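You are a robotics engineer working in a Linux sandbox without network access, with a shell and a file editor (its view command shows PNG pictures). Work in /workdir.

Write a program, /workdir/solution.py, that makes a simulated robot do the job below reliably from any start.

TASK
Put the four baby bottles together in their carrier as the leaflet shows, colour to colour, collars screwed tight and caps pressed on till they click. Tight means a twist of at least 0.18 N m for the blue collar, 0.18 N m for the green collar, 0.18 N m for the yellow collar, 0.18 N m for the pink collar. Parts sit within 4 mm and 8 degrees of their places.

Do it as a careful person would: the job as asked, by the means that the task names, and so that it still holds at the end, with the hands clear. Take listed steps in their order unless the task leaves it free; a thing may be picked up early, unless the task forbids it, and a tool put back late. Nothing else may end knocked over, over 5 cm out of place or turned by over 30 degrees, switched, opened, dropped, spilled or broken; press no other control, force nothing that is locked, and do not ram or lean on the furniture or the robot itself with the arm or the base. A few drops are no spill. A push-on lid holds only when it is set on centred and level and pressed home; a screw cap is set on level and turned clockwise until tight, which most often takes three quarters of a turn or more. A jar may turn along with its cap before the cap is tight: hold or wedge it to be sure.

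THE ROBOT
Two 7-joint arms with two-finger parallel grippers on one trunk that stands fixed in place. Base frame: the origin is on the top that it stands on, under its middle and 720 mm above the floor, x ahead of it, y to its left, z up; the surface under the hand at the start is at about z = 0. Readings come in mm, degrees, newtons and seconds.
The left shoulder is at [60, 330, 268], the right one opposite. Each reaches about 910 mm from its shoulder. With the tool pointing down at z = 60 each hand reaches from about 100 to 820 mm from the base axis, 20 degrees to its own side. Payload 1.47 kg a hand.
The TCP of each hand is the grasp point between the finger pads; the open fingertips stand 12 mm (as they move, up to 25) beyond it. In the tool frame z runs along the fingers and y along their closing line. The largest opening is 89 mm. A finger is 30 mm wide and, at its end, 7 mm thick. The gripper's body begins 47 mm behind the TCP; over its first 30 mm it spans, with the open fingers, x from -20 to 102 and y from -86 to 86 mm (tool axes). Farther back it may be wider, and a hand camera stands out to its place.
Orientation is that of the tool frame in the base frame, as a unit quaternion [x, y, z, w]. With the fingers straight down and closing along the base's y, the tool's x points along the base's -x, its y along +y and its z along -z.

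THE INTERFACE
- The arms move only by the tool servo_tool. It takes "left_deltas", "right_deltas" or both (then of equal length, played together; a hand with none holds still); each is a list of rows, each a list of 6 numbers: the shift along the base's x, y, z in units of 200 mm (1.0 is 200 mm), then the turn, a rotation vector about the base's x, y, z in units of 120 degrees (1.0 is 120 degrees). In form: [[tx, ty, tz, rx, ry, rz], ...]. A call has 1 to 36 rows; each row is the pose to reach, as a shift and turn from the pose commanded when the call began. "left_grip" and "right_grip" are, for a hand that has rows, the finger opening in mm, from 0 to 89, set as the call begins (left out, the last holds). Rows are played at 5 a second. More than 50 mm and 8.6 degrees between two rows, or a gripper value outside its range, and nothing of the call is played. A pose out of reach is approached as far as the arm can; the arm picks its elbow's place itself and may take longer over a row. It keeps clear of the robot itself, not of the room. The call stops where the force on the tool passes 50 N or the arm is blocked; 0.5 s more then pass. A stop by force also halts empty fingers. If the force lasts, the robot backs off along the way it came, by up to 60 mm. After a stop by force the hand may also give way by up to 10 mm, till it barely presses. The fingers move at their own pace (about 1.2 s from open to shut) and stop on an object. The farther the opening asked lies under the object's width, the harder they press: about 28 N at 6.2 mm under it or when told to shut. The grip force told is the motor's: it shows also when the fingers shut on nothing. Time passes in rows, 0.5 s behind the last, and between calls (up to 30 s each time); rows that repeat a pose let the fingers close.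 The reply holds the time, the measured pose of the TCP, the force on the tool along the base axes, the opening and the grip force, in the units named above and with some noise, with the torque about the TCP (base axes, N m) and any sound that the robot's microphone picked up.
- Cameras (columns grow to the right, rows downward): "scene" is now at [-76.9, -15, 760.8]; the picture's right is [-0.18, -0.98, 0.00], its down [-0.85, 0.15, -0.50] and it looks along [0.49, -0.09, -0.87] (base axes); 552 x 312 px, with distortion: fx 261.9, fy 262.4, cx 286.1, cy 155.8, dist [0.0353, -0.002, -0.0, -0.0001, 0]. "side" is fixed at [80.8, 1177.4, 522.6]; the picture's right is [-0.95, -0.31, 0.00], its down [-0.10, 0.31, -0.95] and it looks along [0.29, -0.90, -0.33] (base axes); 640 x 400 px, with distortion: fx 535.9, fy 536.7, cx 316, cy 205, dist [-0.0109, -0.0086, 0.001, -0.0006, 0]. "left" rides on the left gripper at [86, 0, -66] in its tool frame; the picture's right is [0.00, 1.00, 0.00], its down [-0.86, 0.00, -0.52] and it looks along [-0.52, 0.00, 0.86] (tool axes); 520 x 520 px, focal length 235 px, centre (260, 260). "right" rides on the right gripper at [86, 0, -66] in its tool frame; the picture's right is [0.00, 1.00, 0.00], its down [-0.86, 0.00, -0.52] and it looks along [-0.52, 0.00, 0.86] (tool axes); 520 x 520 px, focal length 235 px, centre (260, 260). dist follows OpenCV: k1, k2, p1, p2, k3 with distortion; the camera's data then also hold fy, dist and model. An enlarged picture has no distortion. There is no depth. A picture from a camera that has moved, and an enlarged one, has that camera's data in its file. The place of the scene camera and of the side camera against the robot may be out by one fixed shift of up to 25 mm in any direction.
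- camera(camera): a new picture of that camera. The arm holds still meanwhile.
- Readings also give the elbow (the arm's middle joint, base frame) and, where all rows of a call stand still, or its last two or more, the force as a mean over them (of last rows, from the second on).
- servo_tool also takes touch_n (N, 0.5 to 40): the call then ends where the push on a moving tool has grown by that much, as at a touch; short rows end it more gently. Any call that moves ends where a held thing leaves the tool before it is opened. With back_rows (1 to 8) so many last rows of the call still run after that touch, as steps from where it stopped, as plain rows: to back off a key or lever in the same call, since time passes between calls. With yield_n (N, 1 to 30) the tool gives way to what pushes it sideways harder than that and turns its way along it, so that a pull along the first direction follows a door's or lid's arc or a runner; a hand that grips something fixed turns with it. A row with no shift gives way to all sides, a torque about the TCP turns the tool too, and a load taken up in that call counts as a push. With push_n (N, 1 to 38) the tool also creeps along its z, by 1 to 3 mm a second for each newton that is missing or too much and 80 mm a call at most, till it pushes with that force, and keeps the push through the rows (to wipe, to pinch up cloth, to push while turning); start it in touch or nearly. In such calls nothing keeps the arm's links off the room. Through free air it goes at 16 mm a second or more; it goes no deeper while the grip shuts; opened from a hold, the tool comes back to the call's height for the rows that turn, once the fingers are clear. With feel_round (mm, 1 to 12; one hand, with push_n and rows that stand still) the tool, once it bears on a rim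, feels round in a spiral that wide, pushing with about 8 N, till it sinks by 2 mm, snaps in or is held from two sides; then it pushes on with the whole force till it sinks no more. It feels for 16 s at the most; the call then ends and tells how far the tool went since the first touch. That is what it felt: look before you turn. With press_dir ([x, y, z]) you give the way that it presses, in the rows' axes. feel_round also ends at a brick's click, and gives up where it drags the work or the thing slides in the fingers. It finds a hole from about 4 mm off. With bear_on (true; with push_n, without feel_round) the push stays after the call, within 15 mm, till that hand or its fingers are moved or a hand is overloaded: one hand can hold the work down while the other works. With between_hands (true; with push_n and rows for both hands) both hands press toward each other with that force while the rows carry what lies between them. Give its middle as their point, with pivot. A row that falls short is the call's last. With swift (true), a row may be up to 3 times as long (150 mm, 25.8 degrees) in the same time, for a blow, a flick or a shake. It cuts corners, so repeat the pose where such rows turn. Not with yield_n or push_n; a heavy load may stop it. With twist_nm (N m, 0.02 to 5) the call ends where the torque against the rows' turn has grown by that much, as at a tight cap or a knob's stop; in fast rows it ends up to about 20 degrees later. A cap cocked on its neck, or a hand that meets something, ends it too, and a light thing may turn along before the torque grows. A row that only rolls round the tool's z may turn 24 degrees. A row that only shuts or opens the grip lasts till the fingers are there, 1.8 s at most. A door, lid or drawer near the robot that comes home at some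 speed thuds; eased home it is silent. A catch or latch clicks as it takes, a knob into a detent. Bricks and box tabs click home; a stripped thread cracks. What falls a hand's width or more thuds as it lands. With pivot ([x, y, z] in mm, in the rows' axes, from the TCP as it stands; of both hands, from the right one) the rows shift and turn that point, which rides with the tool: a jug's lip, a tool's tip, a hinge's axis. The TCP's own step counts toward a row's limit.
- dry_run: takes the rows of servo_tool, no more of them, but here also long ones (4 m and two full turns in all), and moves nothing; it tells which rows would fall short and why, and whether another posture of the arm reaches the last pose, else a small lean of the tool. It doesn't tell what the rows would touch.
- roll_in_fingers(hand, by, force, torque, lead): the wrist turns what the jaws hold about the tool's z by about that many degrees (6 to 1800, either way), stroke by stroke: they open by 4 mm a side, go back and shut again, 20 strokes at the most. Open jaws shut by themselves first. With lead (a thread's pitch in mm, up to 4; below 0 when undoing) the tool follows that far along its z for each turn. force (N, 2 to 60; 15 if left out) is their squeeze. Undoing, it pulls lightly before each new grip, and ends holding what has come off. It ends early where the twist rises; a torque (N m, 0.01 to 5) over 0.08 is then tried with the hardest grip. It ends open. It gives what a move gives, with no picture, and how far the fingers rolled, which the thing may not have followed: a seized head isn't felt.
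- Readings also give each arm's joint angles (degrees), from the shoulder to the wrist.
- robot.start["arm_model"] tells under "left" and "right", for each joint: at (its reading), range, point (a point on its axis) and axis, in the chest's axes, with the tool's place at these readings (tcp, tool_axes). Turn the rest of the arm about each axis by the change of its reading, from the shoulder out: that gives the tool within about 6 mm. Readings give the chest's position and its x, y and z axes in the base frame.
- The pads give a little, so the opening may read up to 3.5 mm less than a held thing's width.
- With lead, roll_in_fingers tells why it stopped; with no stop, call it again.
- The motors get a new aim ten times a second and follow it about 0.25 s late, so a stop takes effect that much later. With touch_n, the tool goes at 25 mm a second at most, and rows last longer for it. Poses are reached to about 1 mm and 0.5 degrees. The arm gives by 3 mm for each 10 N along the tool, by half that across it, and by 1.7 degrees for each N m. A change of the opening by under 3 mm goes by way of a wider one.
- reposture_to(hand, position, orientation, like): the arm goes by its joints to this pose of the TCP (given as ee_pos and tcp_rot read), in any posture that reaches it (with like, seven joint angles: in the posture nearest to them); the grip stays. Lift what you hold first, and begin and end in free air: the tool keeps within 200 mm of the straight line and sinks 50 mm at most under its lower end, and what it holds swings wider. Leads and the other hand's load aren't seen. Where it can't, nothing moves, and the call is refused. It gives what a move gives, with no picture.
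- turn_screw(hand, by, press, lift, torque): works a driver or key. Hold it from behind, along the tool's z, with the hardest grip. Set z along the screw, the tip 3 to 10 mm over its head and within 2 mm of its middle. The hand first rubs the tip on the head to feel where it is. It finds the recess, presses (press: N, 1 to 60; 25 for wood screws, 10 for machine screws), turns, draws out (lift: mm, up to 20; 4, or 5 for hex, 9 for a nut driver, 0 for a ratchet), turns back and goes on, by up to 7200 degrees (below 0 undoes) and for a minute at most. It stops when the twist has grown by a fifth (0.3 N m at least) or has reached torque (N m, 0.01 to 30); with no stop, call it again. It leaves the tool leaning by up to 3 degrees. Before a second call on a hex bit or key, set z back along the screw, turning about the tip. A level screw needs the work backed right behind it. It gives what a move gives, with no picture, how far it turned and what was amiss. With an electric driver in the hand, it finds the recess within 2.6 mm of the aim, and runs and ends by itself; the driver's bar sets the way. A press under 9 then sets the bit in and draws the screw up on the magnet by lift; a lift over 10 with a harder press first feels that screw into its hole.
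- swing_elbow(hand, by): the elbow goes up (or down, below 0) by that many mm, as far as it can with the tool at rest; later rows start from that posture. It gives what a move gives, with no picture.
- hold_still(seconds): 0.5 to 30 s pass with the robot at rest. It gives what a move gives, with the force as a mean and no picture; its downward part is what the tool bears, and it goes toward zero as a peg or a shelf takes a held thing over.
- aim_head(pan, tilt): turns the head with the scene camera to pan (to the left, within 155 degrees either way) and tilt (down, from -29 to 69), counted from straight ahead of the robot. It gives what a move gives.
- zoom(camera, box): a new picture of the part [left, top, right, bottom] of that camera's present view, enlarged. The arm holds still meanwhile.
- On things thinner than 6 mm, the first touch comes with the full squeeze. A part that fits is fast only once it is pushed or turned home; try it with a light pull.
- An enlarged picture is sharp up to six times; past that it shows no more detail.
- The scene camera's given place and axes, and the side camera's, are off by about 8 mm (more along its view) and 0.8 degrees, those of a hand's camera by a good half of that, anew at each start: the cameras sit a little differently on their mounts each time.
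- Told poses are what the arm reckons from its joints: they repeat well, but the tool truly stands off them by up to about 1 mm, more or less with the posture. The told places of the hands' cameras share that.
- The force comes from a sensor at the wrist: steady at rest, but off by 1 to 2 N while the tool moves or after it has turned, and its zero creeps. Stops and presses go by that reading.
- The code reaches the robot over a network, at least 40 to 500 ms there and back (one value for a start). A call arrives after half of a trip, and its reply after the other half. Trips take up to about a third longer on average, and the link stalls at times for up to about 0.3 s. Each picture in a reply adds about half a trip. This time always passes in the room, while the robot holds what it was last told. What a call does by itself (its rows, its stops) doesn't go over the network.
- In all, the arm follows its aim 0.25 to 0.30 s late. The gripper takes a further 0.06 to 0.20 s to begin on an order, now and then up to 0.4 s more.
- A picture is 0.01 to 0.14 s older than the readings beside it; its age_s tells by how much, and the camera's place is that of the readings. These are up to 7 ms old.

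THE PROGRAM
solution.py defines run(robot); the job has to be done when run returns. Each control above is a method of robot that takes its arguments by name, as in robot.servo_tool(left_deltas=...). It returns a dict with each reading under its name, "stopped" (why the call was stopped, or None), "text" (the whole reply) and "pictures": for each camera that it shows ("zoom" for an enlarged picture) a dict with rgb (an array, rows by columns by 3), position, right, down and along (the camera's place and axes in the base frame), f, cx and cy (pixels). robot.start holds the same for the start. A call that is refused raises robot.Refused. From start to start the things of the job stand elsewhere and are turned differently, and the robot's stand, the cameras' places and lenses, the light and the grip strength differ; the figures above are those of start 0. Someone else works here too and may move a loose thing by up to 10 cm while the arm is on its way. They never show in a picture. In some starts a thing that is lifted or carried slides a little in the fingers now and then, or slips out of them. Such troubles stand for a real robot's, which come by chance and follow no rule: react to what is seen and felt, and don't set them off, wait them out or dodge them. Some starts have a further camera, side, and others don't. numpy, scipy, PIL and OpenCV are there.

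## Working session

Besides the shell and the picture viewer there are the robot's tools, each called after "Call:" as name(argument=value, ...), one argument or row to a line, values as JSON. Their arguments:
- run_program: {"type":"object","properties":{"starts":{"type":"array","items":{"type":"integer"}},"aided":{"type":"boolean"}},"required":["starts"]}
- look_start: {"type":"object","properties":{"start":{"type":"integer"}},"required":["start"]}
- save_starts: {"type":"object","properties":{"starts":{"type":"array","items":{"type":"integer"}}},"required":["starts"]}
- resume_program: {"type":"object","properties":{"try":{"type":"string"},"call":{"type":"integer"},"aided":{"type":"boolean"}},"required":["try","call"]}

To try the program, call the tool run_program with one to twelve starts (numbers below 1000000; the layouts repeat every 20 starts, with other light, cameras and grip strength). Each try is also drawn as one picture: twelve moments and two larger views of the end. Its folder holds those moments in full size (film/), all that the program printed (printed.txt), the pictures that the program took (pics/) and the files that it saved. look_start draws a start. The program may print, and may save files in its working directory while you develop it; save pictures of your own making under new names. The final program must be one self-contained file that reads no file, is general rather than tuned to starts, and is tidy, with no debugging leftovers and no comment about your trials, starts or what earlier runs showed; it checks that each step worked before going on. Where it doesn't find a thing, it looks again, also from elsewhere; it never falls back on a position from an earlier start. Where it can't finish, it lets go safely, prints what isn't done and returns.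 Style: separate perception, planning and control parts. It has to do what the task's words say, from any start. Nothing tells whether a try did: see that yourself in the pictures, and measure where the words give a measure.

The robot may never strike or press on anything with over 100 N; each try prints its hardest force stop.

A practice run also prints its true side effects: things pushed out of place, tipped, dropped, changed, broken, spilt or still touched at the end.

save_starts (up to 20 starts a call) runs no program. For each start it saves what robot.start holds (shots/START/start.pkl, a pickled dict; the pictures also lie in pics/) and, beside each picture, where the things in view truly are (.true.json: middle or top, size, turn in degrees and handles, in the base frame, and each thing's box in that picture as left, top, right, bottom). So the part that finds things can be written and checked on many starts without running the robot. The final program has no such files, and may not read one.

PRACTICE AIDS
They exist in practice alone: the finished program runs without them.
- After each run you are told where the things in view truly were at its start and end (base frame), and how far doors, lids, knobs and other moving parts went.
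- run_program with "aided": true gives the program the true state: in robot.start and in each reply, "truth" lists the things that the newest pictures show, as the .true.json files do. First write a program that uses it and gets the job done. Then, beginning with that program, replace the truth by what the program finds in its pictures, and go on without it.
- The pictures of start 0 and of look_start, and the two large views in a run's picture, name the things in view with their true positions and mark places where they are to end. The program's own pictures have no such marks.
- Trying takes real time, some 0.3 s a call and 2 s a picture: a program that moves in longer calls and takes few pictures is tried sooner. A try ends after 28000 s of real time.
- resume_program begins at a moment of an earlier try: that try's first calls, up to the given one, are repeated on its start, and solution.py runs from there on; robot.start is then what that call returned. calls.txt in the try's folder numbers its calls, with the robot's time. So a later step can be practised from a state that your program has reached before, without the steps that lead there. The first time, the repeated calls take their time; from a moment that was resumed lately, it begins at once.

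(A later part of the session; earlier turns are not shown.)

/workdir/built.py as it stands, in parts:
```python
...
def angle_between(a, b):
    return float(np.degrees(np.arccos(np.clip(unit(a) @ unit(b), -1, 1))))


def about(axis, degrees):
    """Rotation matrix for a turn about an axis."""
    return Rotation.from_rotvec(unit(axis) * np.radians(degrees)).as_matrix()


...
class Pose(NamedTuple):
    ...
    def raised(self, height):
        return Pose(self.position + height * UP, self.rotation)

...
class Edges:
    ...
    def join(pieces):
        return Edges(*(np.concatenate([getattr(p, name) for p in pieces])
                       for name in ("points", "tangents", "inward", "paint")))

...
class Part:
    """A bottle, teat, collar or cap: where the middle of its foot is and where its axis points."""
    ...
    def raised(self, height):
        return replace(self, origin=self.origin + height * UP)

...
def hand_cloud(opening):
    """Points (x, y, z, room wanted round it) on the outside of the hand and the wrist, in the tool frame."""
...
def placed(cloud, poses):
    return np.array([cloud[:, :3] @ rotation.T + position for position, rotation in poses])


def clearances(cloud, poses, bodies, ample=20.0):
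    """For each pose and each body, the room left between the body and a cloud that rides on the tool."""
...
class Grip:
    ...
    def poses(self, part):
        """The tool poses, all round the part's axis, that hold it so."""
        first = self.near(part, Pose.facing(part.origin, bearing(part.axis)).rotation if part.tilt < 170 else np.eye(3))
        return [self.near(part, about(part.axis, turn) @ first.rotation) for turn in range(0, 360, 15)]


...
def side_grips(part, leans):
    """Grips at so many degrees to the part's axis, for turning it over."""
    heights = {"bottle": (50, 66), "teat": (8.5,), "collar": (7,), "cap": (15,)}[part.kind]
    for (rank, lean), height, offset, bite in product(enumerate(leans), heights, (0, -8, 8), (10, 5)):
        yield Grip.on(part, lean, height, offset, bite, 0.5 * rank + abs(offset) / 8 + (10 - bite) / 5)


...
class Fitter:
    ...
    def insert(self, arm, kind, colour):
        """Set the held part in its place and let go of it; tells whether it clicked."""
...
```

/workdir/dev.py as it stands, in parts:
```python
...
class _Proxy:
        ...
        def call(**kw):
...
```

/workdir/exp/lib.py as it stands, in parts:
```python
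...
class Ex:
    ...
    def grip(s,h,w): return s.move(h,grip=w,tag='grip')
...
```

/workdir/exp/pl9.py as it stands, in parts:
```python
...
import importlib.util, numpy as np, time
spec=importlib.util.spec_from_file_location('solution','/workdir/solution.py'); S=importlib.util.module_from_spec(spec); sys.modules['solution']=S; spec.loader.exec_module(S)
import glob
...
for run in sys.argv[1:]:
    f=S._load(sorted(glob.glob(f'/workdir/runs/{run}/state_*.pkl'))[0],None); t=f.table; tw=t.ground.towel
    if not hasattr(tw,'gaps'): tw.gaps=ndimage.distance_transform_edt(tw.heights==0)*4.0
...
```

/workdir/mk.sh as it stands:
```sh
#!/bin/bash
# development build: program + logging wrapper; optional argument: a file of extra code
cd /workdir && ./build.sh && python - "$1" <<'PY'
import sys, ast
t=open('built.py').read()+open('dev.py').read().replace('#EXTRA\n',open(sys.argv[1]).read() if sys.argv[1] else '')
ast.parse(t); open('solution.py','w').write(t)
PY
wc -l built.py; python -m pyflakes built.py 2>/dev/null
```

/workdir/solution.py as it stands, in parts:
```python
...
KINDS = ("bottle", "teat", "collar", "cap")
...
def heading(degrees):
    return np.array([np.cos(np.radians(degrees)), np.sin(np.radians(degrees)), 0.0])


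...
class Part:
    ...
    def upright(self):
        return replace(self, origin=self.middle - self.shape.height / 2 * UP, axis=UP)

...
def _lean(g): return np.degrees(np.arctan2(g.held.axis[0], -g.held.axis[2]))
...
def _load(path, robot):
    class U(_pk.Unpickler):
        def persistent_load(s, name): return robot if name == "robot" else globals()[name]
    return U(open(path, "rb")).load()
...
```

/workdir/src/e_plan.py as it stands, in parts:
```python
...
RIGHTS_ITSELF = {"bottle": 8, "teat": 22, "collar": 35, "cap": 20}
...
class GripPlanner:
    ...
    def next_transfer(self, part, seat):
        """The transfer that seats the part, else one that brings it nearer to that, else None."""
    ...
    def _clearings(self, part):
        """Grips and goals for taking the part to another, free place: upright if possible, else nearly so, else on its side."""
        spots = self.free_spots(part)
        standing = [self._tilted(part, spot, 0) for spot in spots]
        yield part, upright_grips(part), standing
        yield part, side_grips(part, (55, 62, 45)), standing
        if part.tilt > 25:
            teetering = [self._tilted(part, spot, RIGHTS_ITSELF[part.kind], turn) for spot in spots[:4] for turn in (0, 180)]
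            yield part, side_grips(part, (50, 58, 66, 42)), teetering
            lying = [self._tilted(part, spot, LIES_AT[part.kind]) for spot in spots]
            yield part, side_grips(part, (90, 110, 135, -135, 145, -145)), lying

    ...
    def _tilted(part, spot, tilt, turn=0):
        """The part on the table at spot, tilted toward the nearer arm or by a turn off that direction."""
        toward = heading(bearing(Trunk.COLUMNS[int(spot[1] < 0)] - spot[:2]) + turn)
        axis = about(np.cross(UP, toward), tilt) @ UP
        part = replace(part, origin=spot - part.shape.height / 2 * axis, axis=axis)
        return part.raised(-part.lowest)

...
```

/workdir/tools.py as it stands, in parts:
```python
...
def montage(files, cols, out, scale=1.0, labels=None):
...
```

View /workdir/view/a.png

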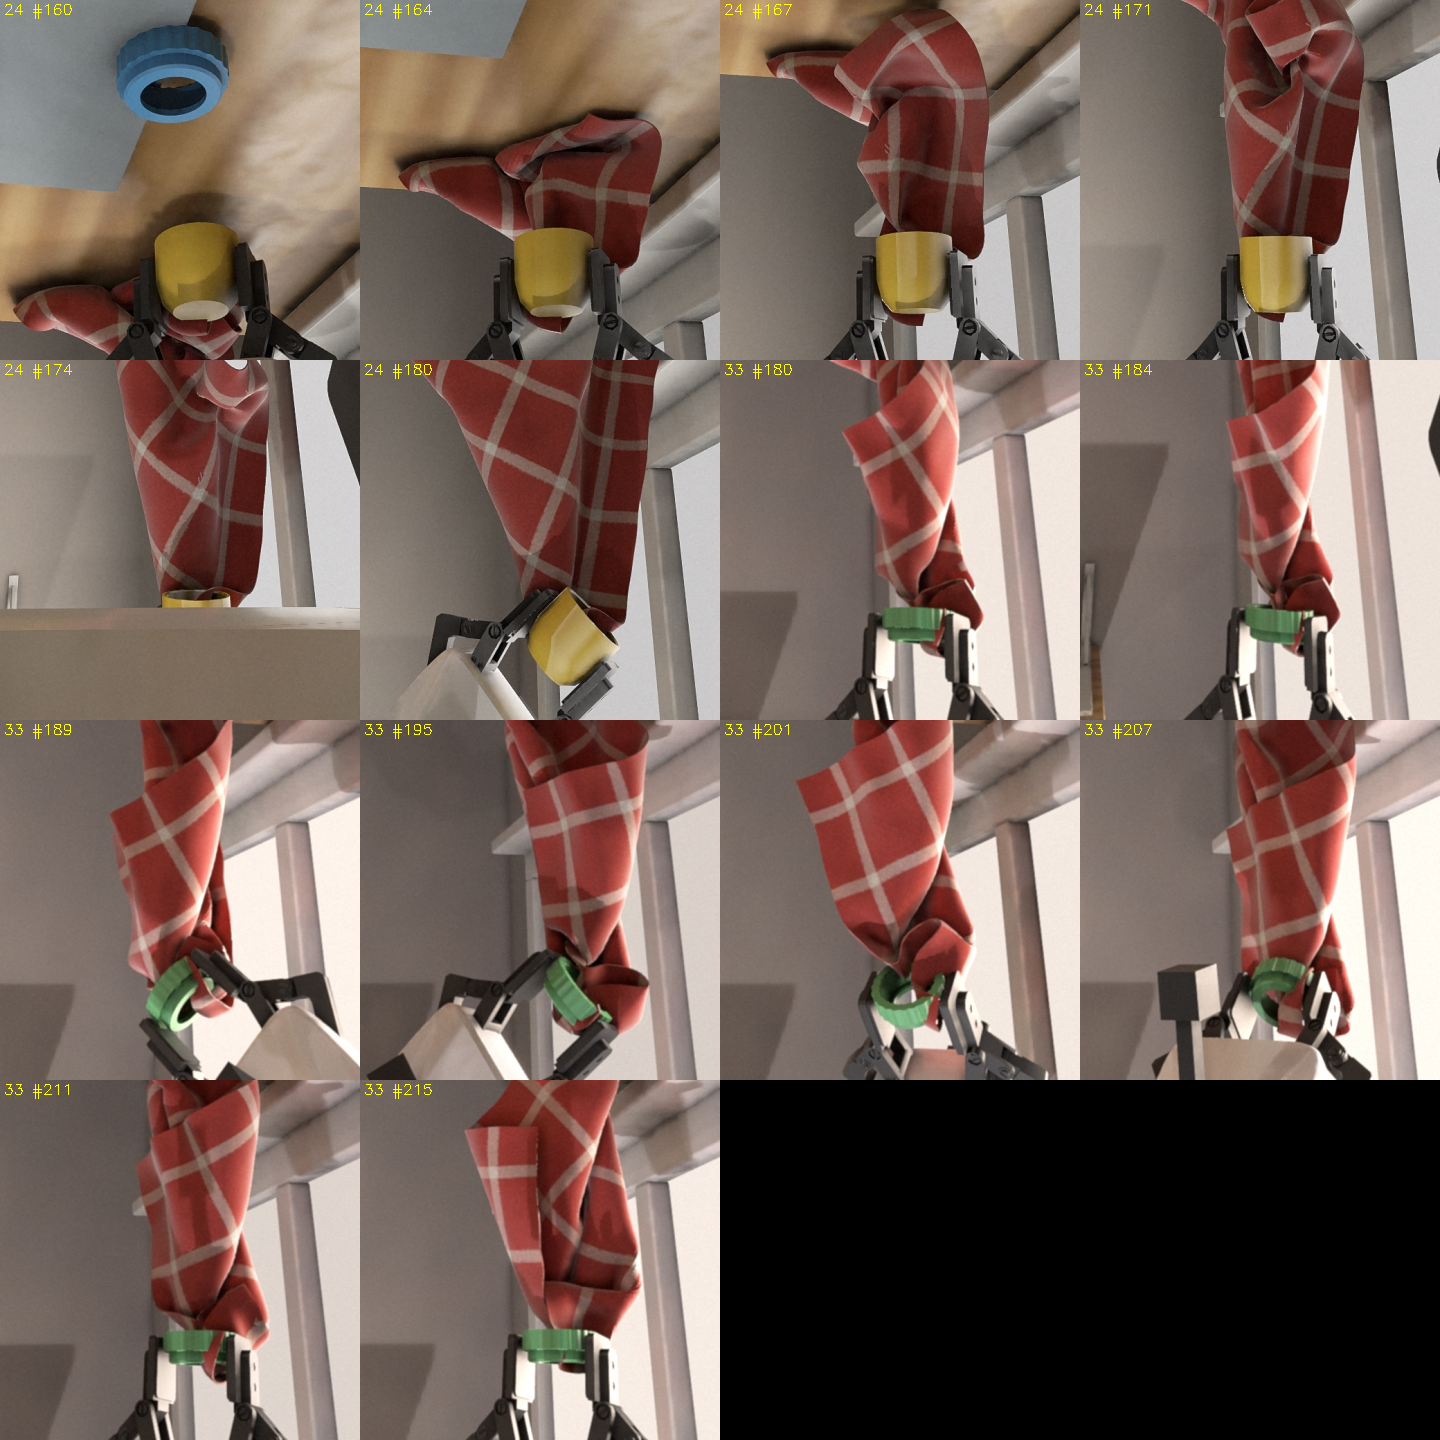

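```bash
cd /workdir && for s in 30 32; do echo == $s; ./sm 020_start$s 0 999 150 | grep -v "bottle \[" | head -24; done
```

```text
== 30
#92 [136] survey -> carrier [367.6 -69.3 0. ] 90.8 leaflet [545.7 -25.7 0. ] missing [] [('left', array([0.8, 1.4, 0.5]), array([ 0.1, -0.2, -0.2])), 
#162 [295] left teat [216.7 68. 22. ] t0.3 ERR [ 0.7 1. -0. ] tilt 0 lean 0 cost 0.0 open 40 goal [ 369.5 -190.7 132.7] t0
#178 [322] right teat [528.2 181.9 18.2] t87.3 ERR [ 1.2 -0.1 0.2] tilt 85 lean 110 cost 0.4 open 49 goal [528. 276. 12.4] t110
#195 [364] left teat [181.8 201.7 22.3] t1.9 ERR [ 1.8 -1.3 0.3] tilt 0 lean -20 cost 0.9 open 40 goal [ 367.7 -111. 132.8] t0
#216 [409] left teat [528.6 276.4 12.5] t109.7 ERR [ 0.6 -0.6 0.5] tilt 112 lean 90 cost 0.6 open 49 goal [528. 444. 12.4] t110
#231 [442] left teat [641.2 258.4 22.1] t1.0 ERR [ 0.2 -0.6 0.1] tilt 0 lean 0 cost 0.4 open 40 goal [366.6 -30.6 132.9] t0
#247 [474] left teat [527.9 443.3 12.4] t110.1 ERR [0.9 0.3 0.4] tilt 112 lean 90 cost 0.6 open 49 goal [504. 516. 12.4] t110
#263 [512] left teat [504.6 516.1 12.4] t109.9 ERR [ 1.6 0.1 -30.6] tilt 111 lean -135 cost 0.3 open 49 goal [432. 564. 12.4] t110
#278 [542] left teat [431.9 563.9 12.4] t110.0 ERR [ 0.9 -0.1 -30.6] tilt 109 lean -135 cost 0.3 open 49 goal [504. 492. 12.4] t110
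#293 [567] left teat [504.2 492. 12.3] t110.2 ERR [ 0.2 -1. -29.7] tilt 110 lean -135 cost 0.2 open 49 goal [480. 564. 12.4] t110
#308 [593] left teat [480.4 564.3 12.3] t110.2 ERR [ 1.4 0.3 -30.7] tilt 108 lean -135 cost 0.2 open 49 goal [504. 492. 12.4] t110
#318 [610] MISHAP the teat is not in the fingers, which stand at 0 mm
#323 [618] search -> [] teat [532.6 490.6 21.9] t179.5 ERR [ 2.6 -15.4 9.9] tilt 112
#323 [618] left teat [532.6 490.6 21.9] t179.5 ERR [ 2.6 -15.4 9.9] tilt 112 lean -135 cost 1.2 open 49 goal [480. 540. 12.4] t110
#328 [628] left teat [530.4 505.1 12.7] t112.0 ERR [ 0.4 -0.9 0.7] tilt 112 lean -135 cost 0.3 open 49 goal [480. 564. 12.4] t110
#344 [666] left teat [480.3 563.9 12.4] t109.8 ERR [ -0.7 -1.1 -29.6] tilt 108 lean -135 cost 0.3 open 49 goal [504. 492. 12.4] t110
#359 [691] left teat [504.6 492.2 12.3] t110.1 ERR [ -0.4 0.2 -28.7] tilt 109 lean -135 cost 0.2 open 49 goal [480. 564. 12.4] t110
#374 [716] left teat [480.5 564. 12.3] t110.3 ERR [ 1.5 -1. -29.7] tilt 109 lean -135 cost 0.2 open 49 goal [504. 492. 12.4] t110
#389 [741] left teat [504.5 491.9 12.4] t110.0 ERR [ 0.5 -0.1 -29.6] tilt 110 lean -135 cost 0.2 open 49 goal [480. 564. 12.4] t110
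#404 [765] left teat [480.7 564.6 12.4] t109.8 ERR [ 0.7 0.6 -30.6] tilt 109 lean -135 cost 0.3 open 49 goal [504. 492. 12.4] t110
#419 [790] left teat [504.6 492.1 12.4] t110.0 ERR [ 1.6 0.1 -30.6] tilt 109 lean -135 cost 0.3 open 49 goal [480. 564. 12.4] t110
#434 [814] left teat [480.1 563.9 12.4] t110.1 ERR [ 2.1 -0.1 -29.6] tilt 108 lean -135 cost 0.2 open 49 goal [504. 492. 12.4] t110
#449 [840] left teat [504.6 492.4 12.4] t109.9 ERR [ 0.6 -0.6 -30.6] tilt 109 lean -135 cost 0.3 open 49 goal [480. 564. 12.4] t110
#464 [864] left teat [480. 563.4 12.4] t109.9 ERR [ 1. -0.6 -28.6] tilt 108 lean -135 cost 0.3 open 49 goal [504. 492. 12.4] t110
== 32
#92 [123] survey -> carrier [300. -37. 0.] 89.9 leaflet [497.3 37.7 0. ] missing [] [('left', array([-3.2, -3.7, -0.6]), array([-0.2, -0.1, 0.2])), ('
#139 [225] MISHAP the green bottle is not in the fingers, which stand at 0 mm
#176 [291] left teat [465.2 231.5 22.1] t1.1 ERR [-10.8 0.5 8.1] tilt 105 lean 0 cost 0.4 open 40 goal [ 298.3 -156.6 132.9] t0
#180 [297] left teat [475.5 230.9 14.4] t105.7 ERR [-0.5 -0.1 0.4] tilt 105 lean -135 cost 0.7 open 49 goal [456. 588. 12.4] t110
#195 [334] left teat [236.4 384.8 27.9] t5.3 ERR [-0.6 1.8 -2.1] tilt 0 lean -10 cost 1.5 open 40 goal [ 298.3 -156.6 132.9] t0
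#211 [363] left teat [424. 476.4 22. ] t0.9 ERR [-1. 0.4 0. ] tilt 0 lean 0 cost 0.0 open 40 goal [299.3 -76.2 132.9] t0
#227 [392] left teat [362.3 489. 21.9] t0.2 ERR [-1.7 -0. -0.1] tilt 0 lean 0 cost 0.0 open 40 goal [299.9 3.5 132.9] t0
#231 [399] left teat [424.2 513.6 23.6] t0.0 ERR [-0.8 0.6 1.6] tilt 0 lean 0 cost 0.0 open 40 goal [299.9 3.5 132.9] t0
#247 [433] left teat [455.7 588.5 12.4] t109.9 ERR [-1.3 3.5 0.4] tilt 112 lean -135 cost 0.3 open 49 goal [384. 612. 12.4] t110
#262 [460] left teat [385. 612.7 12.4] t110.0 ERR [ -0. -0.3 -30.6] tilt 109 lean -135 cost 0.3 open 49 goal [456. 588. 12.4] t110
#277 [482] left teat [455.9 588.6 12.3] t110.1 ERR [ -1.1 0.6 -29.7] tilt 110 lean -135 cost 0.2 open 49 goal [384. 612. 12.4] t110
#292 [504] left teat [384.1 612.2 12.4] t110.1 ERR [ -0.9 0.2 -29.6] tilt 110 lean -135 cost 0.2 open 49 goal [456. 588. 12.4] t110
#307 [526] left teat [455.7 587.8 12.4] t110.0 ERR [ -1.3 -0.2 -29.6] tilt 109 lean -135 cost 0.3 open 49 goal [384. 612. 12.4] t110
#322 [548] left teat [384.9 611.8 12.4] t110.0 ERR [ 0.9 -0.2 -30.6] tilt 109 lean -135 cost 0.3 open 49 goal [456. 588. 12.4] t110
#337 [572] left teat [456.4 588.8 12.3] t110.2 ERR [ -0.6 0.8 -29.7] tilt 110 lean -135 cost 0.2 open 49 goal [384. 612. 12.4] t110
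#352 [594] left teat [384.7 612. 12.4] t109.9 ERR [ 0.7 0. -30.6] tilt 110 lean -135 cost 0.3 open 49 goal [456. 588. 12.4] t110
#367 [617] left teat [455.7 588. 12.4] t110.0 ERR [ -0.3 1. -29.6] tilt 109 lean -135 cost 0.3 open 49 goal [384. 612. 12.4] t110
#382 [641] left teat [383.7 612.2 12.4] t109.9 ERR [ -2.3 -0.8 -29.6] tilt 109 lean -135 cost 0.3 open 49 goal [456. 588. 12.4] t110
#397 [664] left teat [455.9 588.8 12.4] t110.1 ERR [ -0.1 0.8 -29.6] tilt 110 lean -135 cost 0.2 open 49 goal [384. 612. 12.4] t110
#412 [686] left teat [383.9 611.7 12.4] t110.0 ERR [ -0.1 -0.3 -29.6] tilt 110 lean -135 cost 0.2 open 49 goal [456. 588. 12.4] t110
#427 [710] MISHAP the teat for the blue bottle is not to be got hold of
#429 [712] search -> [] teat [456. 587.8 12.4] t109.9 ERR [ 0. -0.2 -29.6] tilt 110
#429 [712] left teat [456. 587.8 12.4] t109.9 ERR [ 0. -0.2 -29.6] tilt 110 lean -135 cost 0.3 open 49 goal [384. 612. 12.4] t110
#444 [736] left teat [384.5 611.9 12.4] t109.9 ERR [ 0.5 -0.1 -30.6] tilt 109 lean -135 cost 0.3 open 49 goal [456. 588. 12.4] t110
```

```bash
cd /workdir && cat > exp/gr1.py <<'E'
import sys; sys.path.insert(0,'/workdir')
import built as B, numpy as np
from itertools import product
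def ok(grip,part,opening):
    cloud=B.hand_cloud(round(grip.width)); c2=B.hand_cloud(opening)
    return sum(B.angle_between(p.rotation[:,2],-B.UP)<66 and (B.placed(cloud,[p])[0,:,2]-cloud[:,3]).min()>0 for p in grip.poses(part))
def lie(kind,tilt):
    p=B.Part(kind,'amber' if kind=='teat' else 'blue',np.zeros(3),B.about([0,1,0],tilt)@B.UP); return p.raised(-p.lowest)
for kind,tilts,goals in (('teat',(112,88),(0,15,22,28)),('cap',(103,129,180),(0,20,102)),('collar',(90,180),(0,35,90)),('bottle',(90,),(0,8))):
    for t in tilts:
        P=lie(kind,t)
        G=[(L,g) for L in range(-150,151,4) for g in B.side_grips(P,[L]) if ok(g,P,60) and (B.clearances(B.hand_cloud(round(g.width+7)),g.poses(P)[:1],[P])>-1).all()]
        for gt in goals:
            Q=lie(kind,gt); res={}
            for L,g in G:
                for drop in (0,4,8,12):
                    if ok(g,Q.raised(drop),60): res[L]=min(res.get(L,99),drop); break
            print(kind,t,'->',gt,' '.join(f'{L}:{d}' for L,d in res.items())[:170])
E
python exp/gr1.py
```

```text
teat 112 -> 0 
teat 112 -> 15 -58:12 -54:4 -50:8 -46:8 70:12 74:8 78:8
teat 112 -> 22 -66:12 -62:4 -58:4 -54:4 -50:8 -46:4 70:12 74:4 78:8 82:8 86:0
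teat 112 -> 28 -70:8 -66:4 -62:4 -58:4 -54:0 -50:4 -46:4 70:8 74:4 78:4 82:4 86:0 90:0 94:0
teat 88 -> 0 -42:12 -38:8 -34:8 -30:8 -26:8 -22:4 50:8 54:12 58:4 62:4 66:4
teat 88 -> 15 -58:4 -54:4 -50:4 -46:4 -42:4 -38:4 -34:0 -30:0 -26:0 -22:0 46:8 50:4 54:4 58:0 62:0 66:0 70:0 74:0 78:0
teat 88 -> 22 -66:8 -62:0 -58:0 -54:4 -50:4 -46:0 -42:0 -38:0 -34:0 -30:0 -26:0 -22:0 46:4 50:4 54:4 58:0 62:0 66:0 70:0 74:0 78:0 82:0 86:0
teat 88 -> 28 -74:12 -70:0 -66:0 -62:0 -58:0 -54:0 -50:0 -46:0 -42:0 -38:0 -34:0 -30:0 -26:0 -22:0 46:4 50:0 54:0 58:0 62:0 66:0 70:0 74:0 78:0 82:0 86:0 90:0 94:0
cap 103 -> 0 -46:8 -42:0 -38:0 58:4 62:0 66:0
cap 103 -> 20 -70:12 -66:4 -62:0 -58:0 -54:0 -50:0 -46:0 -42:0 -38:0 58:0 62:0 66:0 70:0 74:0 78:0 82:0 86:0
cap 103 -> 102 -150:4 -146:0 -142:0 -138:0 -134:0 -130:0 -126:0 -122:0 -118:0 -114:0 -110:0 -106:0 -102:0 -98:0 -94:0 -90:0 -86:0 -82:0 -78:0 -74:0 -70:0 -66:0 -62:0 -58:0 -54:0 -50:0 -
cap 129 -> 0 
cap 129 -> 20 -70:12 -66:4 82:0 86:0
cap 129 -> 102 -150:4 -146:0 -142:0 -138:0 -134:0 -130:0 -126:0 -122:0 -118:0 -114:0 -110:0 -106:0 -102:0 -98:0 -94:0 -90:0 -86:0 -82:0 -78:0 -74:0 -70:0 -66:0 82:0 86:0 90:0 94:0 98:0 
cap 180 -> 0 
cap 180 -> 20 
cap 180 -> 102 -150:4 -146:0 -142:0 -138:0 -134:0 -130:0 -126:0 -122:0 -118:0 -114:0 134:0 138:0 142:0 146:0 150:0
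collar 90 -> 0 -42:8 -38:4 -34:4 -30:4 -26:4 46:12 50:4 54:4 58:4 62:4 66:4
collar 90 -> 35 -82:8 -78:0 -74:0 -70:0 -66:0 -62:0 -58:0 -54:0 -50:0 -46:0 -42:0 -38:0 -34:0 -30:0 -26:0 46:0 50:0 54:0 58:0 62:0 66:0 70:0 74:0 78:0 82:0 86:0 90:0 94:0 98:0
collar 90 -> 90 -134:0 -130:0 -126:0 -122:0 -118:0 -114:0 -110:0 -106:0 -102:0 -98:0 -94:0 -90:0 -86:0 -82:0 -78:0 -74:0 -70:0 -66:0 -62:0 -58:0 -54:0 -50:0 -46:0 -42:0 -38:0 -34:0 -30:0
collar 180 -> 0 
collar 180 -> 35 
collar 180 -> 90 -134:8 -130:0 -126:0 -122:0 -118:0 -114:0 142:0 146:0 150:0
bottle 90 -> 0 -66:0 -62:0 -58:0 -54:0 -50:0 -46:0 -42:0 -38:0 -34:0 -30:0 -26:0 46:0 50:0 54:0 58:0 62:0 66:0
bottle 90 -> 8 -74:0 -70:0 -66:0 -62:0 -58:0 -54:0 -50:0 -46:0 -42:0 -38:0 -34:0 -30:0 -26:0 46:0 50:0 54:0 58:0 62:0 66:0 70:0
```

```bash
cd /workdir && python - <<'E'
def sub(f,a,b):
    t=open(f).read(); assert t.count(a)==1,(f,a); open(f,'w').write(t.replace(a,b))
f='src/e_plan.py'
sub(f,'''        yield part, side_grips(part, (55, 62, 45)), standing
        if part.tilt > 25:
            teetering = [self._tilted(part, spot, RIGHTS_ITSELF[part.kind], turn) for spot in spots[:4] for turn in (0, 180)]
            yield part, side_grips(part, (50, 58, 66, 42)), teetering
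''','''        yield part, side_grips(part, (55, 62, 45, -38)), standing
        if part.tilt > 25:
            teetering = [self._tilted(part, spot, RIGHTS_ITSELF[part.kind], turn).raised(fall)
                         for fall, spot, turn in product((0, 4), spots[:4], (0, 180))]
            yield part, side_grips(part, (86, -56, 76, -62, -46)), teetering
''')
E
./mk.sh; cat > exp/pl10.py <<'E'
import sys; sys.path.insert(0,'/workdir')
import os; os.chdir('/tmp')
import importlib.util, numpy as np, time, glob
spec=importlib.util.spec_from_file_location('solution','/workdir/solution.py'); S=importlib.util.module_from_spec(spec); sys.modules['solution']=S; spec.loader.exec_module(S)
rng=np.random.default_rng(int(sys.argv[1]))
for run in sys.argv[2:]:
    states=sorted(glob.glob(f'/workdir/runs/{run}/state_*.pkl'),key=lambda p:int(p.split('_')[-1][:-4]))
    for kind,tilt,k in (('teat',112,4),('teat',112,4),('cap',129,-2),('cap',180,-2),('collar',180,8),('collar',90,8)):
        if len(states)<10 and kind!='teat': continue
        f=S._load(states[k],None); t=f.table
        c=[p for p in t.loose if p.kind==kind]
        if not c: continue
        p=c[rng.integers(len(c))]; t.loose.remove(p); z=p.lowest
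        p=S.replace(p,axis=S.about(S.heading(rng.uniform(0,360)),tilt)@S.UP); p=p.raised(z-p.lowest); t.loose.append(p)
        colour=p.colour if kind!='teat' else 'blue'; out=[]; t0=time.time()
        if len(t.stacks[colour])!=S.KINDS.index(kind): continue
        start=p.middle
        for _ in range(5):
            seat=t.seat(kind,colour); tr=f.planner.next_transfer(p,seat)
            if not tr: out.append('NONE'); break
            if tr.goal is seat: out.append('seat'); break
            out.append(f"{'' if tr.part is p else 'other '}{tr.hand[0]}{S._lean(tr.grip):.0f}>{tr.goal.tilt:.0f}+{tr.goal.lowest:.0f}")
            t.loose.remove(tr.part); q=tr.goal.upright() if tr.goal.tilt<45 else tr.goal; q=q.raised(-q.lowest); t.loose.append(q)
            if tr.part is p: p=q
        print(run[-2:],kind,tilt,start.round(),out,round(time.time()-t0),flush=True)
E
python exp/pl10.py 0 020_start{26,27,30,32} > /tmp/o1 & python exp/pl10.py 1 020_start{35,38,30} > /tmp/o2; wait; cat /tmp/o1 /tmp/o2
```

```text
2260 built.py
26 teat 112 [464. 184.  15.] ['l86>22+-0', 'seat'] 2
26 teat 112 [157.  68.  12.] ['r86>22+-0', 'seat'] 3
26 cap 129 [ 437. -398.   34.] ['r76>20+4', 'seat'] 2
26 cap 180 [ 453. -391.   30.] ['r-135>102+0', 'r62>0+10', 'seat'] 15
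26 collar 180 [ 285. -524.   12.] ['r145>90+0', 'r62>0+4', 'seat'] 12
26 collar 90 [ 282. -515.   28.] ['r55>0+10', 'seat'] 8
27 teat 112 [593. 359.  12.] ['l86>22+0', 'seat'] 2
27 teat 112 [236. 157.  12.] ['l-56>22+4', 'seat'] 4
27 cap 129 [ 479. -176.   28.] ['r86>20+4', 'seat'] 2
27 cap 180 [364. -22. 141.] ['l135>102+0', 'r62>0+10', 'seat'] 11
27 collar 180 [ 415. -299.   16.] ['r145>90+0', 'l86>35+0', 'seat'] 7
27 collar 90 [ 284. -198.   33.] ['r55>0+10', 'seat'] 10
30 teat 112 [650. 277.  12.] ['l90>110+0', 'l-56>22+4', 'seat'] 4
30 teat 112 [510. 163.  12.] ['l90>110+0', 'l-56>22+4', 'seat'] 5
30 collar 180 [ 418. -289.   16.] ['r145>90+0', 'r62>0+4', 'seat'] 15
30 collar 90 [ 255. -216.   25.] ['r62>0+4', 'seat'] 8
32 collar 180 [ 345. -409.   16.] ['r145>90+0', 'r62>0+4', 'seat'] 10
32 collar 90 [ 354. -406.   31.] ['r62>0+11', 'seat'] 4
35 cap 129 [ 614. -353.   27.] ['r-135>102+-0', 'r62>0+10', 'seat'] 13
35 cap 180 [ 597. -360.   23.] ['r-135>102+-0', 'r62>0+10', 'seat'] 12
35 collar 180 [ 381. -479.   11.] ['r145>90+0', 'r55>0+6', 'seat'] 6
35 collar 90 [ 450. -255.   32.] ['r62>0+4', 'seat'] 15
38 cap 129 [ 547. -337.   28.] ['r86>20+0', 'seat'] 1
38 cap 180 [483. -99.  23.] ['r-135>102+0', 'r62>0+10', 'seat'] 18
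38 collar 90 [ 252. -111.   25.] ['l62>0+11', 'seat'] 9
30 teat 112 [237.  70.  12.] ['l135>110+0', 'l86>22+-0', 'seat'] 5
30 teat 112 [621. 259.  12.] ['l110>110+0', 'l-56>22+4', 'seat'] 4
30 collar 180 [ 255. -207.   10.] ['r145>90+0', 'r62>0+6', 'seat'] 13
30 collar 90 [ 441. -575.   25.] ['r62>0+4', 'seat'] 5
```

```bash
cd /workdir && for s in 27 35 38; do echo == $s; grep "MISHAP\|passed its\|thud" runs/020_start$s/log.txt | sed 's/  */ /g; s/ q \[[^]]*\]//' | cut -c1-190; done; grep -h TOP runs/020_start*/log.txt | awk '{print $4,$5,$6}' | sort | awk '{a[$1]=a[$1]" "$2"/"$3} END{for(k in a) print k, substr(a[k],1,330)}'
```

```text
== 27
#526 [1047] MISHAP the yellow cap does not sit in its place
== 35
#113 [296] MISHAP the pink bottle is not in the fingers, which stand at 0 mm
#503 [994] MISHAP the pink collar does not get tight
== 38
#187 [306] MISHAP the blue bottle is not in the fingers, which stand at 0 mm
#317 [556] r 4 {'push_n': 33} [379.1 154.1 142.9] [12. 0. -1.] F [-1.0, -0.4, 0.5] Mz 0.0 w 42.0 stopped in row 3: the force on the tool passed its limit at 50 N (the readings are from after
teat  0.0/26 0.0/26 0.67/26 0.73/24 0.73/25 0.74/26 0.76/23 0.76/24 0.76/25 0.77/25 0.77/25 0.77/25 0.78/25 0.78/26 0.78/27 0.8/26 0.81/23 0.81/28 0.83/21 0.83/26 0.83/26 0.84/20 0.85/27 0.87/29 0.89/26
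bottle  0.54/74 0.54/75 0.55/73 0.56/75 0.56/76 0.58/74 0.59/73 0.6/72 0.6/78 0.61/73 0.61/74 0.62/73 0.63/74 0.65/73 0.65/83 0.66/73 0.67/75 0.68/85 0.71/74 0.71/75 0.71/79 0.72/81
collar  0.69/50 0.7/49 0.71/51 0.73/50 0.73/52 0.73/52 0.74/55 0.75/53 0.77/50 0.78/49 0.78/50 0.78/54 0.79/54 0.8/48 0.8/49 0.8/49 0.83/57
```

```bash
cd /workdir && grep -n "TOP teat 0.0" runs/020_start*/log.txt | cut -c1-80; ./lg 020_start27 508 535 150 | cut -c1-165; echo; ./lg 020_start35 428 462 150
```

```text
runs/020_start27/log.txt:355:#288 [540] TOP teat 0.0 26
runs/020_start35/log.txt:428:#332 [690] TOP teat 0.0 26
#509 [1014] l 18 {} [180.3 559.6 350.8] [-118. 0. -0.] F [0.1, -0.1, 0.2] Mz -0.01 w 63.2
#511 [1018] r 11 {right_grip: 63.0} [ 334.8 -477.6 100.5] [149. -1. 2.] F [-4.9, -0.9, 0.4] Mz 0.05 w 62.8
#513 [1018] close snug 0.52 score 0.91/95 yellow cap [ 337.1 -479. 23.7] t0.2 ERR [1.1 0. 0.7] tilt 0 moved [ 0.1 -0.6 -0.7]
#513 [1018] close snug 0.52 score 0.91/95 yellow cap [ 337.1 -479. 23.7] t0.2 ERR [1.1 0. 0.7] tilt 0 moved [-0. -0. 0.]
#513 [1018] close snug 0.52 score 0.91/95 yellow cap [ 337.1 -479. 23.7] t0.2 ERR [1.1 0. 0.7] tilt 0 moved [-3.5 1.9 -0.1]
#513 [1018] close snug 0.52 score 0.91/95 yellow cap [ 337.1 -479. 23.7] t0.2 ERR [1.1 0. 0.7] tilt 0 moved [ 1.4 -0.9 13.6]
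#513 [1018] close snug 0.52 score 0.91/95 yellow cap [ 337.1 -479. 23.7] t0.2 ERR [1.1 0. 0.7] tilt 0 moved [ 0.1 -0.1 0.3]
#514 [1023] r 2 {} [ 336.8 -480.2 89. ] [149. 0. 0.] F [-5.2, -0.4, 0.5] Mz 0.04 w 62.8
#515 [1026] r 8 {touch_n: 5} [ 336.5 -478.6 34.6] [149. 0. 0.] F [0.2, -0.1, -0.3] Mz 0.0 w 62.5
#516 [1028] r 1 {right_grip: 0.0} [ 336.5 -478.7 34.7] [149. 0. 0.] F [0.1, -0.1, 0.2] Mz 0.0 w 48.8
#517 [1030] r 3 {} [ 337.1 -478.6 59.4] [149. 0. 0.] F [0.2, -0.2, -0.7] Mz -0.01 w 48.8
#519 [1036] r 23 {} [364.9 -23.4 205.2] [-135. -0. 0.] F [0.3, -0.5, -0.3] Mz 0.0 w 48.8
#520 [1036] close snug 0.50 score 0.72/57 yellow cap [364.2 -24. 192.7] t0.4 ERR [-0.8 0. -1.3] tilt 0 moved [-0.7 -0.6 -1.8]
#520 [1036] examine_held -> True origin [-1. -0.1 35.5] lean 0.3 roll 0.2
#520 [1036] examine_seat -> 0.41 carrier [366.4 16.2 0. ] 85.0 yellow bottle [363.8 -22. 63. ] t0.0 ERR [ 0.8 1. -0. ] tilt 0
#520 [1036] TOP collar 0.78 49
#521 [1038] r 2 {} [363.8 -21.8 202. ] [-135. 0. 0.] F [0.6, -0.4, -0.3] Mz 0.0 w 48.8
#522 [1042] r 11 {touch_n: 5} [365.3 -21.3 158.4] [-135. 0. 0.] F [-0.3, -0.4, 1.0] Mz 0.0 w 48.8 stopped in row 11: touch
#523 [1044] r 8 {touch_n: 12} [365.7 -21.2 155.8] [-135. 0. 0.] F [-0.1, -0.3, -0.5] Mz 0.0 w 48.8 stopped in row 6: touch
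#524 [1045] r 1 {right_grip: 63.0} [365.6 -20.9 155.9] [-135. 0. 0.] F [-0.1, -0.2, -0.3] Mz 0.0 w 62.8
#525 [1047] r 3 {} [364.4 -21.1 220.4] [-135. 0. 0.] F [0.1, -0.2, -0.2] Mz 0.0 w 62.8
#526 [1047] close snug 0.44 score 0.82/89 yellow cap [366.1 -20.6 144. ] t6.4 ERR [ 0.1 0.4 -0. ] tilt 6 moved [2.3 1.3 1.5]
#526 [1047] close snug 0.44 score 0.82/89 yellow cap [366.1 -20.6 144. ] t6.4 ERR [ 0.1 0.4 -0. ] tilt 6 moved [2.3 1.3 1.5]
#526 [1047] close snug 0.44 score 0.82/89 yellow cap [366.1 -20.7 143.9] t6.3 ERR [ 0.1 0.3 -0.1] tilt 6 moved [-0. -0. -0.1]
#526 [1047] close snug 0.44 score 0.82/89 yellow cap [366.1 -20.6 144. ] t6.4 ERR [ 0.1 0.4 -0. ] tilt 6 moved [-0.9 0.4 11.7]
#526 [1047] close snug 0.44 score 0.82/89 yellow cap [366.1 -20.7 144. ] t6.4 ERR [ 0.1 0.3 -0. ] tilt 6 moved [-0.2 -0.4 -2.7]
#526 [1047] close snug 0.44 score 0.82/89 yellow cap [366.1 -20.6 144. ] t6.4 ERR [ 0.1 0.4 -0. ] tilt 6 moved [-0.2 -0.3 0.4]
#526 [1047] MISHAP the yellow cap does not sit in its place
#527 [1052] r 1 {right_grip: 62.8} [364.4 -21. 220.5] [-135. 0. 0.] F [-0.1, -0.6, -0.4] Mz 0.0 w 62.8
#528 [1053] r 3 {} [364.8 -21.3 285.8] [-135. 0. 0.] F [-0.1, -0.5, -0.3] Mz 0.0 w 62.8
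#528 [1053] search [] [364.4 -21.1 220.4]
#528 [1053] search -> [] yellow cap [366.1 -20.6 144. ] t6.4 ERR [ 0.1 0.4 -0. ] tilt 6
#528 [1053] fit (cap, yellow)
#528 [1053] next_transfer -> right yellow cap [366.1 -20.6 144. ] t6.4 ERR [ 0.1 0.4 -0. ] tilt 6 lean 0 cost 0.0 open 63 goal [363.8 -22. 142.5] t0
#528 [1053] straighten right drift 49
#530 [1055] r 2 {} [364.6 -21.4 309.8] [-135. -0. 0.] F [-0.4, -0.7, -0.2] Mz -0.01 w 62.8
#531 [1057] r 0 {} reposture_to [364.4 -21.5 309.3] [-135. 0. 0.] F [-0.2, -0.6, 0.0] Mz 0.0 w 62.8
#531 [1057] straighten -> True
#533 [1060] r 4 {right_grip: 63.0} [372.5 -15.5 219. ] [-140. -0. -7.] F [0.1, -0.2, -0.1] Mz -0.01 w 62.8
#535 [1060] close snug 0.46 score 0.79/94 yellow cap [366.1 -20.6 143.8] t6.7 ERR [ 0.1 0.4 -0.2] tilt 6 moved [-0.1 0. -0.1]
#535 [1060] close snug 0.46 score 0.79/94 yellow cap [366. -20.7 143.7] t6.5 ERR [-0. 0.3 -0.3] tilt 6 moved [-0.1 -0.1 -0.2]
#535 [1060] close snug 0.46 score 0.79/94 yellow cap [366. -20.7 143.7] t6.5 ERR [-0. 0.3 -0.3] tilt 6 moved [-3.6 -3.4 4.9]
#535 [1060] close snug 0.46 score 0.79/94 yellow cap [366. -20.7 143.7] t6.5 ERR [-0. 0.3 -0.3] tilt 6 moved [-4.1 -3.2 4.1]
#535 [1060] close snug 0.46 score 0.79/94 yellow cap [366.1 -20.6 143.8] t6.7 ERR [ 0.1 0.4 -0.2] tilt 6 moved [-0.6 -0.7 0.2]

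#428 [863] r 3 {} [ 344.2 -140.4 203.3] [-150. -0. 1.] F [-0.1, -0.4, 0.0] Mz 0.0 w 63.6
#429 [863] close snug 0.43 score 0.75/107 pink collar [ 344.8 -139. 122.8] t0.5 ERR [0.8 1. 0.8] tilt 0 moved [0.1 0.2 1.5]
#429 [863] tighten (pink,)
#431 [869] r 19 {right_grip: 58.0} [ 345.1 -138.7 186.9] [-11. 0. 0.] F [0.4, 0.0, 0.2] Mz -0.02 w 57.9
#432 [871] r 6 {touch_n: 5} [ 344.1 -139.1 148.6] [-11. -0. -0.] F [0.1, -0.2, 0.0] Mz 0.0 w 57.9
#433 [873] r 1 {right_grip: 0.0} [ 344.3 -139.1 148.7] [-11. 0. 0.] F [0.0, -0.5, 0.3] Mz 0.0 w 43.2
#434 [874] r 3 {push_n: 20} [ 346.8 -137.8 148.6] [-11. 0. -0.] F [-3.8, -3.0, 19.7] Mz -0.06 w 43.2
#435 [876] r 4 {push_n: 20} [ 344.6 -139. 148.2] [-11. 1. -1.] F [-0.6, -0.5, 16.8] Mz -0.01 w 43.2
#436 [880] r 15 {push_n: 20, twist_nm: 0.27} [ 344.5 -138.5 144.8] [79. -1. -0.] F [-3.7, 0.7, 19.3] Mz 0.03 w 43.2
#437 [881] r 1 {right_grip: 58.0} [ 344.4 -138.6 145. ] [79. -0. -0.] F [-0.3, -0.2, -0.1] Mz 0.02 w 58.5
#438 [882] r 3 {} [ 344.4 -139.8 171.7] [79. -1. -0.] F [0.1, -0.3, 0.1] Mz 0.01 w 58.5
#439 [886] r 15 {} [ 344.2 -139.4 171.1] [-11. -0. -1.] F [0.0, -0.4, 0.4] Mz 0.0 w 58.5
#440 [887] r 2 {} [ 344.9 -139.4 154.7] [-11. 0. -0.] F [0.3, -0.5, 0.3] Mz 0.01 w 58.5
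#441 [888] r 3 {touch_n: 5} [ 345.3 -139.1 146. ] [-11. -0. 0.] F [-0.4, 0.3, -0.2] Mz 0.0 w 58.5
#442 [890] r 1 {right_grip: 0.0} [ 345.2 -138.8 146.1] [-11. 0. 0.] F [0.0, 0.0, 0.4] Mz 0.0 w 43.2
#443 [892] r 3 {push_n: 20} [ 346.9 -137.4 146.3] [-11. -0. 0.] F [-5.3, -4.4, 20.9] Mz -0.06 w 43.2
#444 [893] r 4 {push_n: 20} [ 345.2 -138.9 146. ] [-11. 0. -0.] F [-1.0, 0.1, 18.8] Mz -0.01 w 43.2
#445 [897] r 15 {push_n: 20, twist_nm: 0.27} [ 344.7 -138.6 142.9] [79. -0. -0.] F [-3.4, 1.9, 19.9] Mz 0.03 w 43.2
#446 [898] r 1 {right_grip: 58.0} [ 344.7 -138.8 143. ] [79. -0. -0.] F [-0.6, 0.2, -0.1] Mz 0.02 w 58.5
#447 [900] r 3 {} [ 345. -139.3 168.2] [79. -0. 0.] F [-0.4, 0.0, -0.3] Mz 0.01 w 58.5
#448 [903] r 15 {} [ 344.5 -138.4 168. ] [-11. -0. -1.] F [-0.1, -0.1, 0.0] Mz 0.0 w 58.5
#449 [904] r 2 {} [ 345. -139.3 153.4] [-11. 0. 0.] F [-0.4, 0.4, -0.6] Mz 0.0 w 58.5
#450 [906] r 3 {touch_n: 5} [ 344.9 -139.4 143.8] [-11. 0. 0.] F [-0.1, -0.4, 0.2] Mz 0.01 w 58.5
#451 [908] r 1 {right_grip: 0.0} [ 344.9 -139.3 144. ] [-11. 0. 0.] F [-0.2, -0.2, 0.4] Mz 0.0 w 43.2
#452 [909] r 3 {push_n: 20} [ 347.3 -138. 143.8] [-11. 0. -0.] F [-3.9, -3.0, 19.4] Mz -0.04 w 43.2
#453 [910] r 4 {push_n: 33} [ 345.4 -138.5 143.4] [-11. 1. -1.] F [-0.9, -3.4, 30.9] Mz 0.01 w 43.2
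#454 [912] r 14 {push_n: 33, twist_nm: 0.25} [ 345.5 -138.8 143.4] [-24. 1. -0.] F [-0.5, -0.5, 1.3] Mz 0.02 w 43.2 stopped in row 3: the torque grew 
#455 [913] r 1 {right_grip: 58.0} [ 345.5 -138.7 143.1] [-24. 1. -0.] F [-1.0, 0.0, 0.0] Mz 0.0 w 57.9
#456 [914] r 3 {} [ 345.4 -138.9 178.8] [-24. 1. -0.] F [-0.2, 0.1, -0.4] Mz 0.0 w 57.9
#457 [915] r 2 {} [ 345.5 -138.8 178.8] [-11. 1. -0.] F [0.0, -0.1, -0.2] Mz 0.0 w 57.9
#458 [916] r 2 {} [ 344.3 -139.2 153.2] [-11. -0. -0.] F [-0.4, 0.0, 0.0] Mz 0.0 w 57.9
#459 [917] r 3 {touch_n: 5} [ 345.2 -138.8 144.5] [-11. -0. -0.] F [0.3, 0.2, 0.0] Mz 0.0 w 57.9
#460 [919] r 1 {right_grip: 0.0} [ 345.4 -138.7 144.8] [-11. 0. -0.] F [0.4, -0.4, 0.1] Mz 0.0 w 42.9
#461 [920] r 3 {push_n: 20} [ 347.6 -137.4 144.8] [-11. 0. -0.] F [-3.2, -3.6, 19.4] Mz -0.01 w 42.9
#462 [922] r 4 {push_n: 20} [ 345.8 -138.4 144.3] [-11. 0. -1.] F [-0.4, -2.2, 19.6] Mz 0.02 w 42.9
```

```bash
cd /workdir && ./lg 020_start35 463 560 170 | grep "twist_nm\|MISHAP\|tighten\|fit " | cut -c1-175; grep -n "#454 " runs/020_start35/log.txt | cut -c100-400; echo; grep -h "twist_nm" runs/020_start{26,27,38}/log.txt | grep "stopped" | sed 's/  */ /g; s/ q \[[^]]*\]//' | cut -c1-150
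```

```text
#463 [928] r 15 {push_n: 20, twist_nm: 0.24} [ 345. -137.3 143.3] [79. -1. -0.] F [-1.2, 0.6, 19.2] Mz 0.12 w 42.9
#472 [942] r 14 {push_n: 33, twist_nm: 0.23} [ 346. -139.2 143.4] [-32. 1. 0.] F [-0.8, 0.3, 1.0] Mz 0.01 w 42.9 stopped in row 3: the torque grew by the amount asked
#481 [959] r 15 {push_n: 20, twist_nm: 0.27} [ 343.5 -137.2 142.9] [79. -1. -0.] F [-1.9, -1.0, 19.6] Mz 0.09 w 43.2
#490 [973] r 14 {push_n: 33, twist_nm: 0.27} [ 345. -137.3 143.4] [-17. 1. -0.] F [0.1, 0.1, 0.9] Mz 0.0 w 43.2 stopped in row 2: the torque grew by the amount asked
#499 [988] r 15 {push_n: 20, twist_nm: 0.26} [ 343.8 -137.1 143.4] [-179. 0. 2.] F [-0.8, -1.1, 0.6] Mz 0.02 w 43.2 stopped in row 10: the torque grew by the amount asked
#503 [994] MISHAP the pink collar does not get tight
#505 [996] fit (collar, pink)
#505 [996] tighten (pink,)
#512 [1010] r 15 {push_n: 20, twist_nm: 0.26} [ 344.7 -138.7 142.8] [79. -2. -0.] F [-3.5, 0.3, 21.1] Mz 0.13 w 42.0
#521 [1025] r 14 {push_n: 33, twist_nm: 0.29} [ 344.6 -137.9 142.6] [-37. 1. -0.] F [-1.2, -0.6, 2.6] Mz 0.0 w 42.0 stopped in row 3: the torque grew by the amount asked
#524 [1029] fit (cap, blue)
#547 [1074] fit (cap, green)
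[-0.5, -0.5, 1.3] Mz 0.02 w 43.2 q [  43  -18  -10  150   -4   47 -120] stopped in row 3: the torque grew by the amount asked

#274 [480] r 14 {'push_n': 33, 'twist_nm': 0.24} [380.4 1.7 142.4] [-35. 1. 0.] F [0.1, -1.0, 1.5] Mz 0.0 w 43.2 stopped in row 4: the torque grew by 
#330 [586] r 14 {'push_n': 33, 'twist_nm': 0.31} [377.1 -79.5 142.6] [-132. 1. 4.] F [-0.5, -2.4, 2.8] Mz -0.01 w 41.9 stopped in row 12: the torque g
#374 [670] r 14 {'push_n': 33, 'twist_nm': 0.24} [ 377.4 -158.9 142.9] [-30. 1. -0.] F [-0.3, -0.9, 1.7] Mz 0.01 w 43.2 stopped in row 3: the torque g
#427 [776] r 14 {'push_n': 33, 'twist_nm': 0.24} [ 374.2 -237.3 142.3] [-53. 1. 0.] F [-0.8, -0.9, 1.6] Mz 0.02 w 41.9 stopped in row 3: the torque gr
#318 [606] r 14 {'push_n': 33, 'twist_nm': 0.25} [374.8 135.6 142.8] [-3. 1. -1.] F [-0.9, -0.4, 1.1] Mz 0.0 w 43.2 stopped in row 3: the torque grew 
#368 [712] r 14 {'push_n': 33, 'twist_nm': 0.22} [370.6 55.5 142.4] [-29. 1. 0.] F [-1.0, -0.5, 1.1] Mz 0.01 w 42.8 stopped in row 4: the torque grew 
#418 [815] r 14 {'push_n': 33, 'twist_nm': 0.28} [364.1 -24.4 142.9] [-34. 1. 0.] F [-2.4, -0.6, 1.5] Mz 0.02 w 42.0 stopped in row 4: the torque grew
#462 [909] r 14 {'push_n': 33, 'twist_nm': 0.26} [ 357.3 -104.3 142.3] [-43. 1. 0.] F [-2.2, -0.4, 0.3] Mz 0.0 w 42.0 stopped in row 4: the torque gre
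#318 [558] r 14 {'push_n': 33, 'twist_nm': 0.26} [379.8 156.3 142.8] [-22. 0. -1.] F [0.4, -1.1, 1.1] Mz 0.0 w 42.0 stopped in row 4: the torque grew 
#368 [655] r 14 {'push_n': 33, 'twist_nm': 0.24} [379.2 73.9 141.7] [-16. 0. -1.] F [-0.2, -0.7, 1.6] Mz 0.0 w 42.5 stopped in row 3: the torque grew 
#431 [774] r 14 {'push_n': 33, 'twist_nm': 0.26} [380.8 -8.6 142. ] [-40. 2. 0.] F [0.6, -0.6, 0.6] Mz 0.0 w 43.2 stopped in row 4: the torque grew by
#475 [865] r 14 {'push_n': 33, 'twist_nm': 0.28} [379. -85.8 142.2] [-137. 1. 4.] F [0.8, -0.8, 2.4] Mz 0.01 w 42.7 stopped in row 12: the torque grew
```

```bash
cd /workdir && cat > pv <<'E'
#!/usr/bin/env python
# pv RUN call...: the pictures taken at (or first after) those calls -> view/a.png
import sys,re,glob,os
sys.path.insert(0,'/workdir'); import tools, numpy as np, cv2
from PIL import Image
ims=[];lab=[];run=None
for a in sys.argv[1:]:
    if '_start' in a:
        run=f'/workdir/runs/{a}'
        P=[(int(m[1]),int(m[2])) for l in open(run+'/log.txt') if (m:=re.match(r'#(\d+) \[\d+\]   (?:zoom|camera) (\d+)',l))]
        have=sorted((int(os.path.basename(f).split('_')[0]),f) for f in glob.glob(run+'/pics/*.png')); have=[h for h in have if h[0]>0]; continue
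    n,k=next(p for p in P if p[0]>=int(a)); ims.append(np.array(Image.open(have[k-1][1]).convert('RGB'))); lab.append(f'{run[-2:]} #{n}')
tools.montage(ims,min(4,len(ims)) if len(ims)!=6 else 3,'/workdir/view/a.png',0.6,lab)
E
./pv 020_start27 288 520 526 020_start35 332
```

```text
(no output)
```

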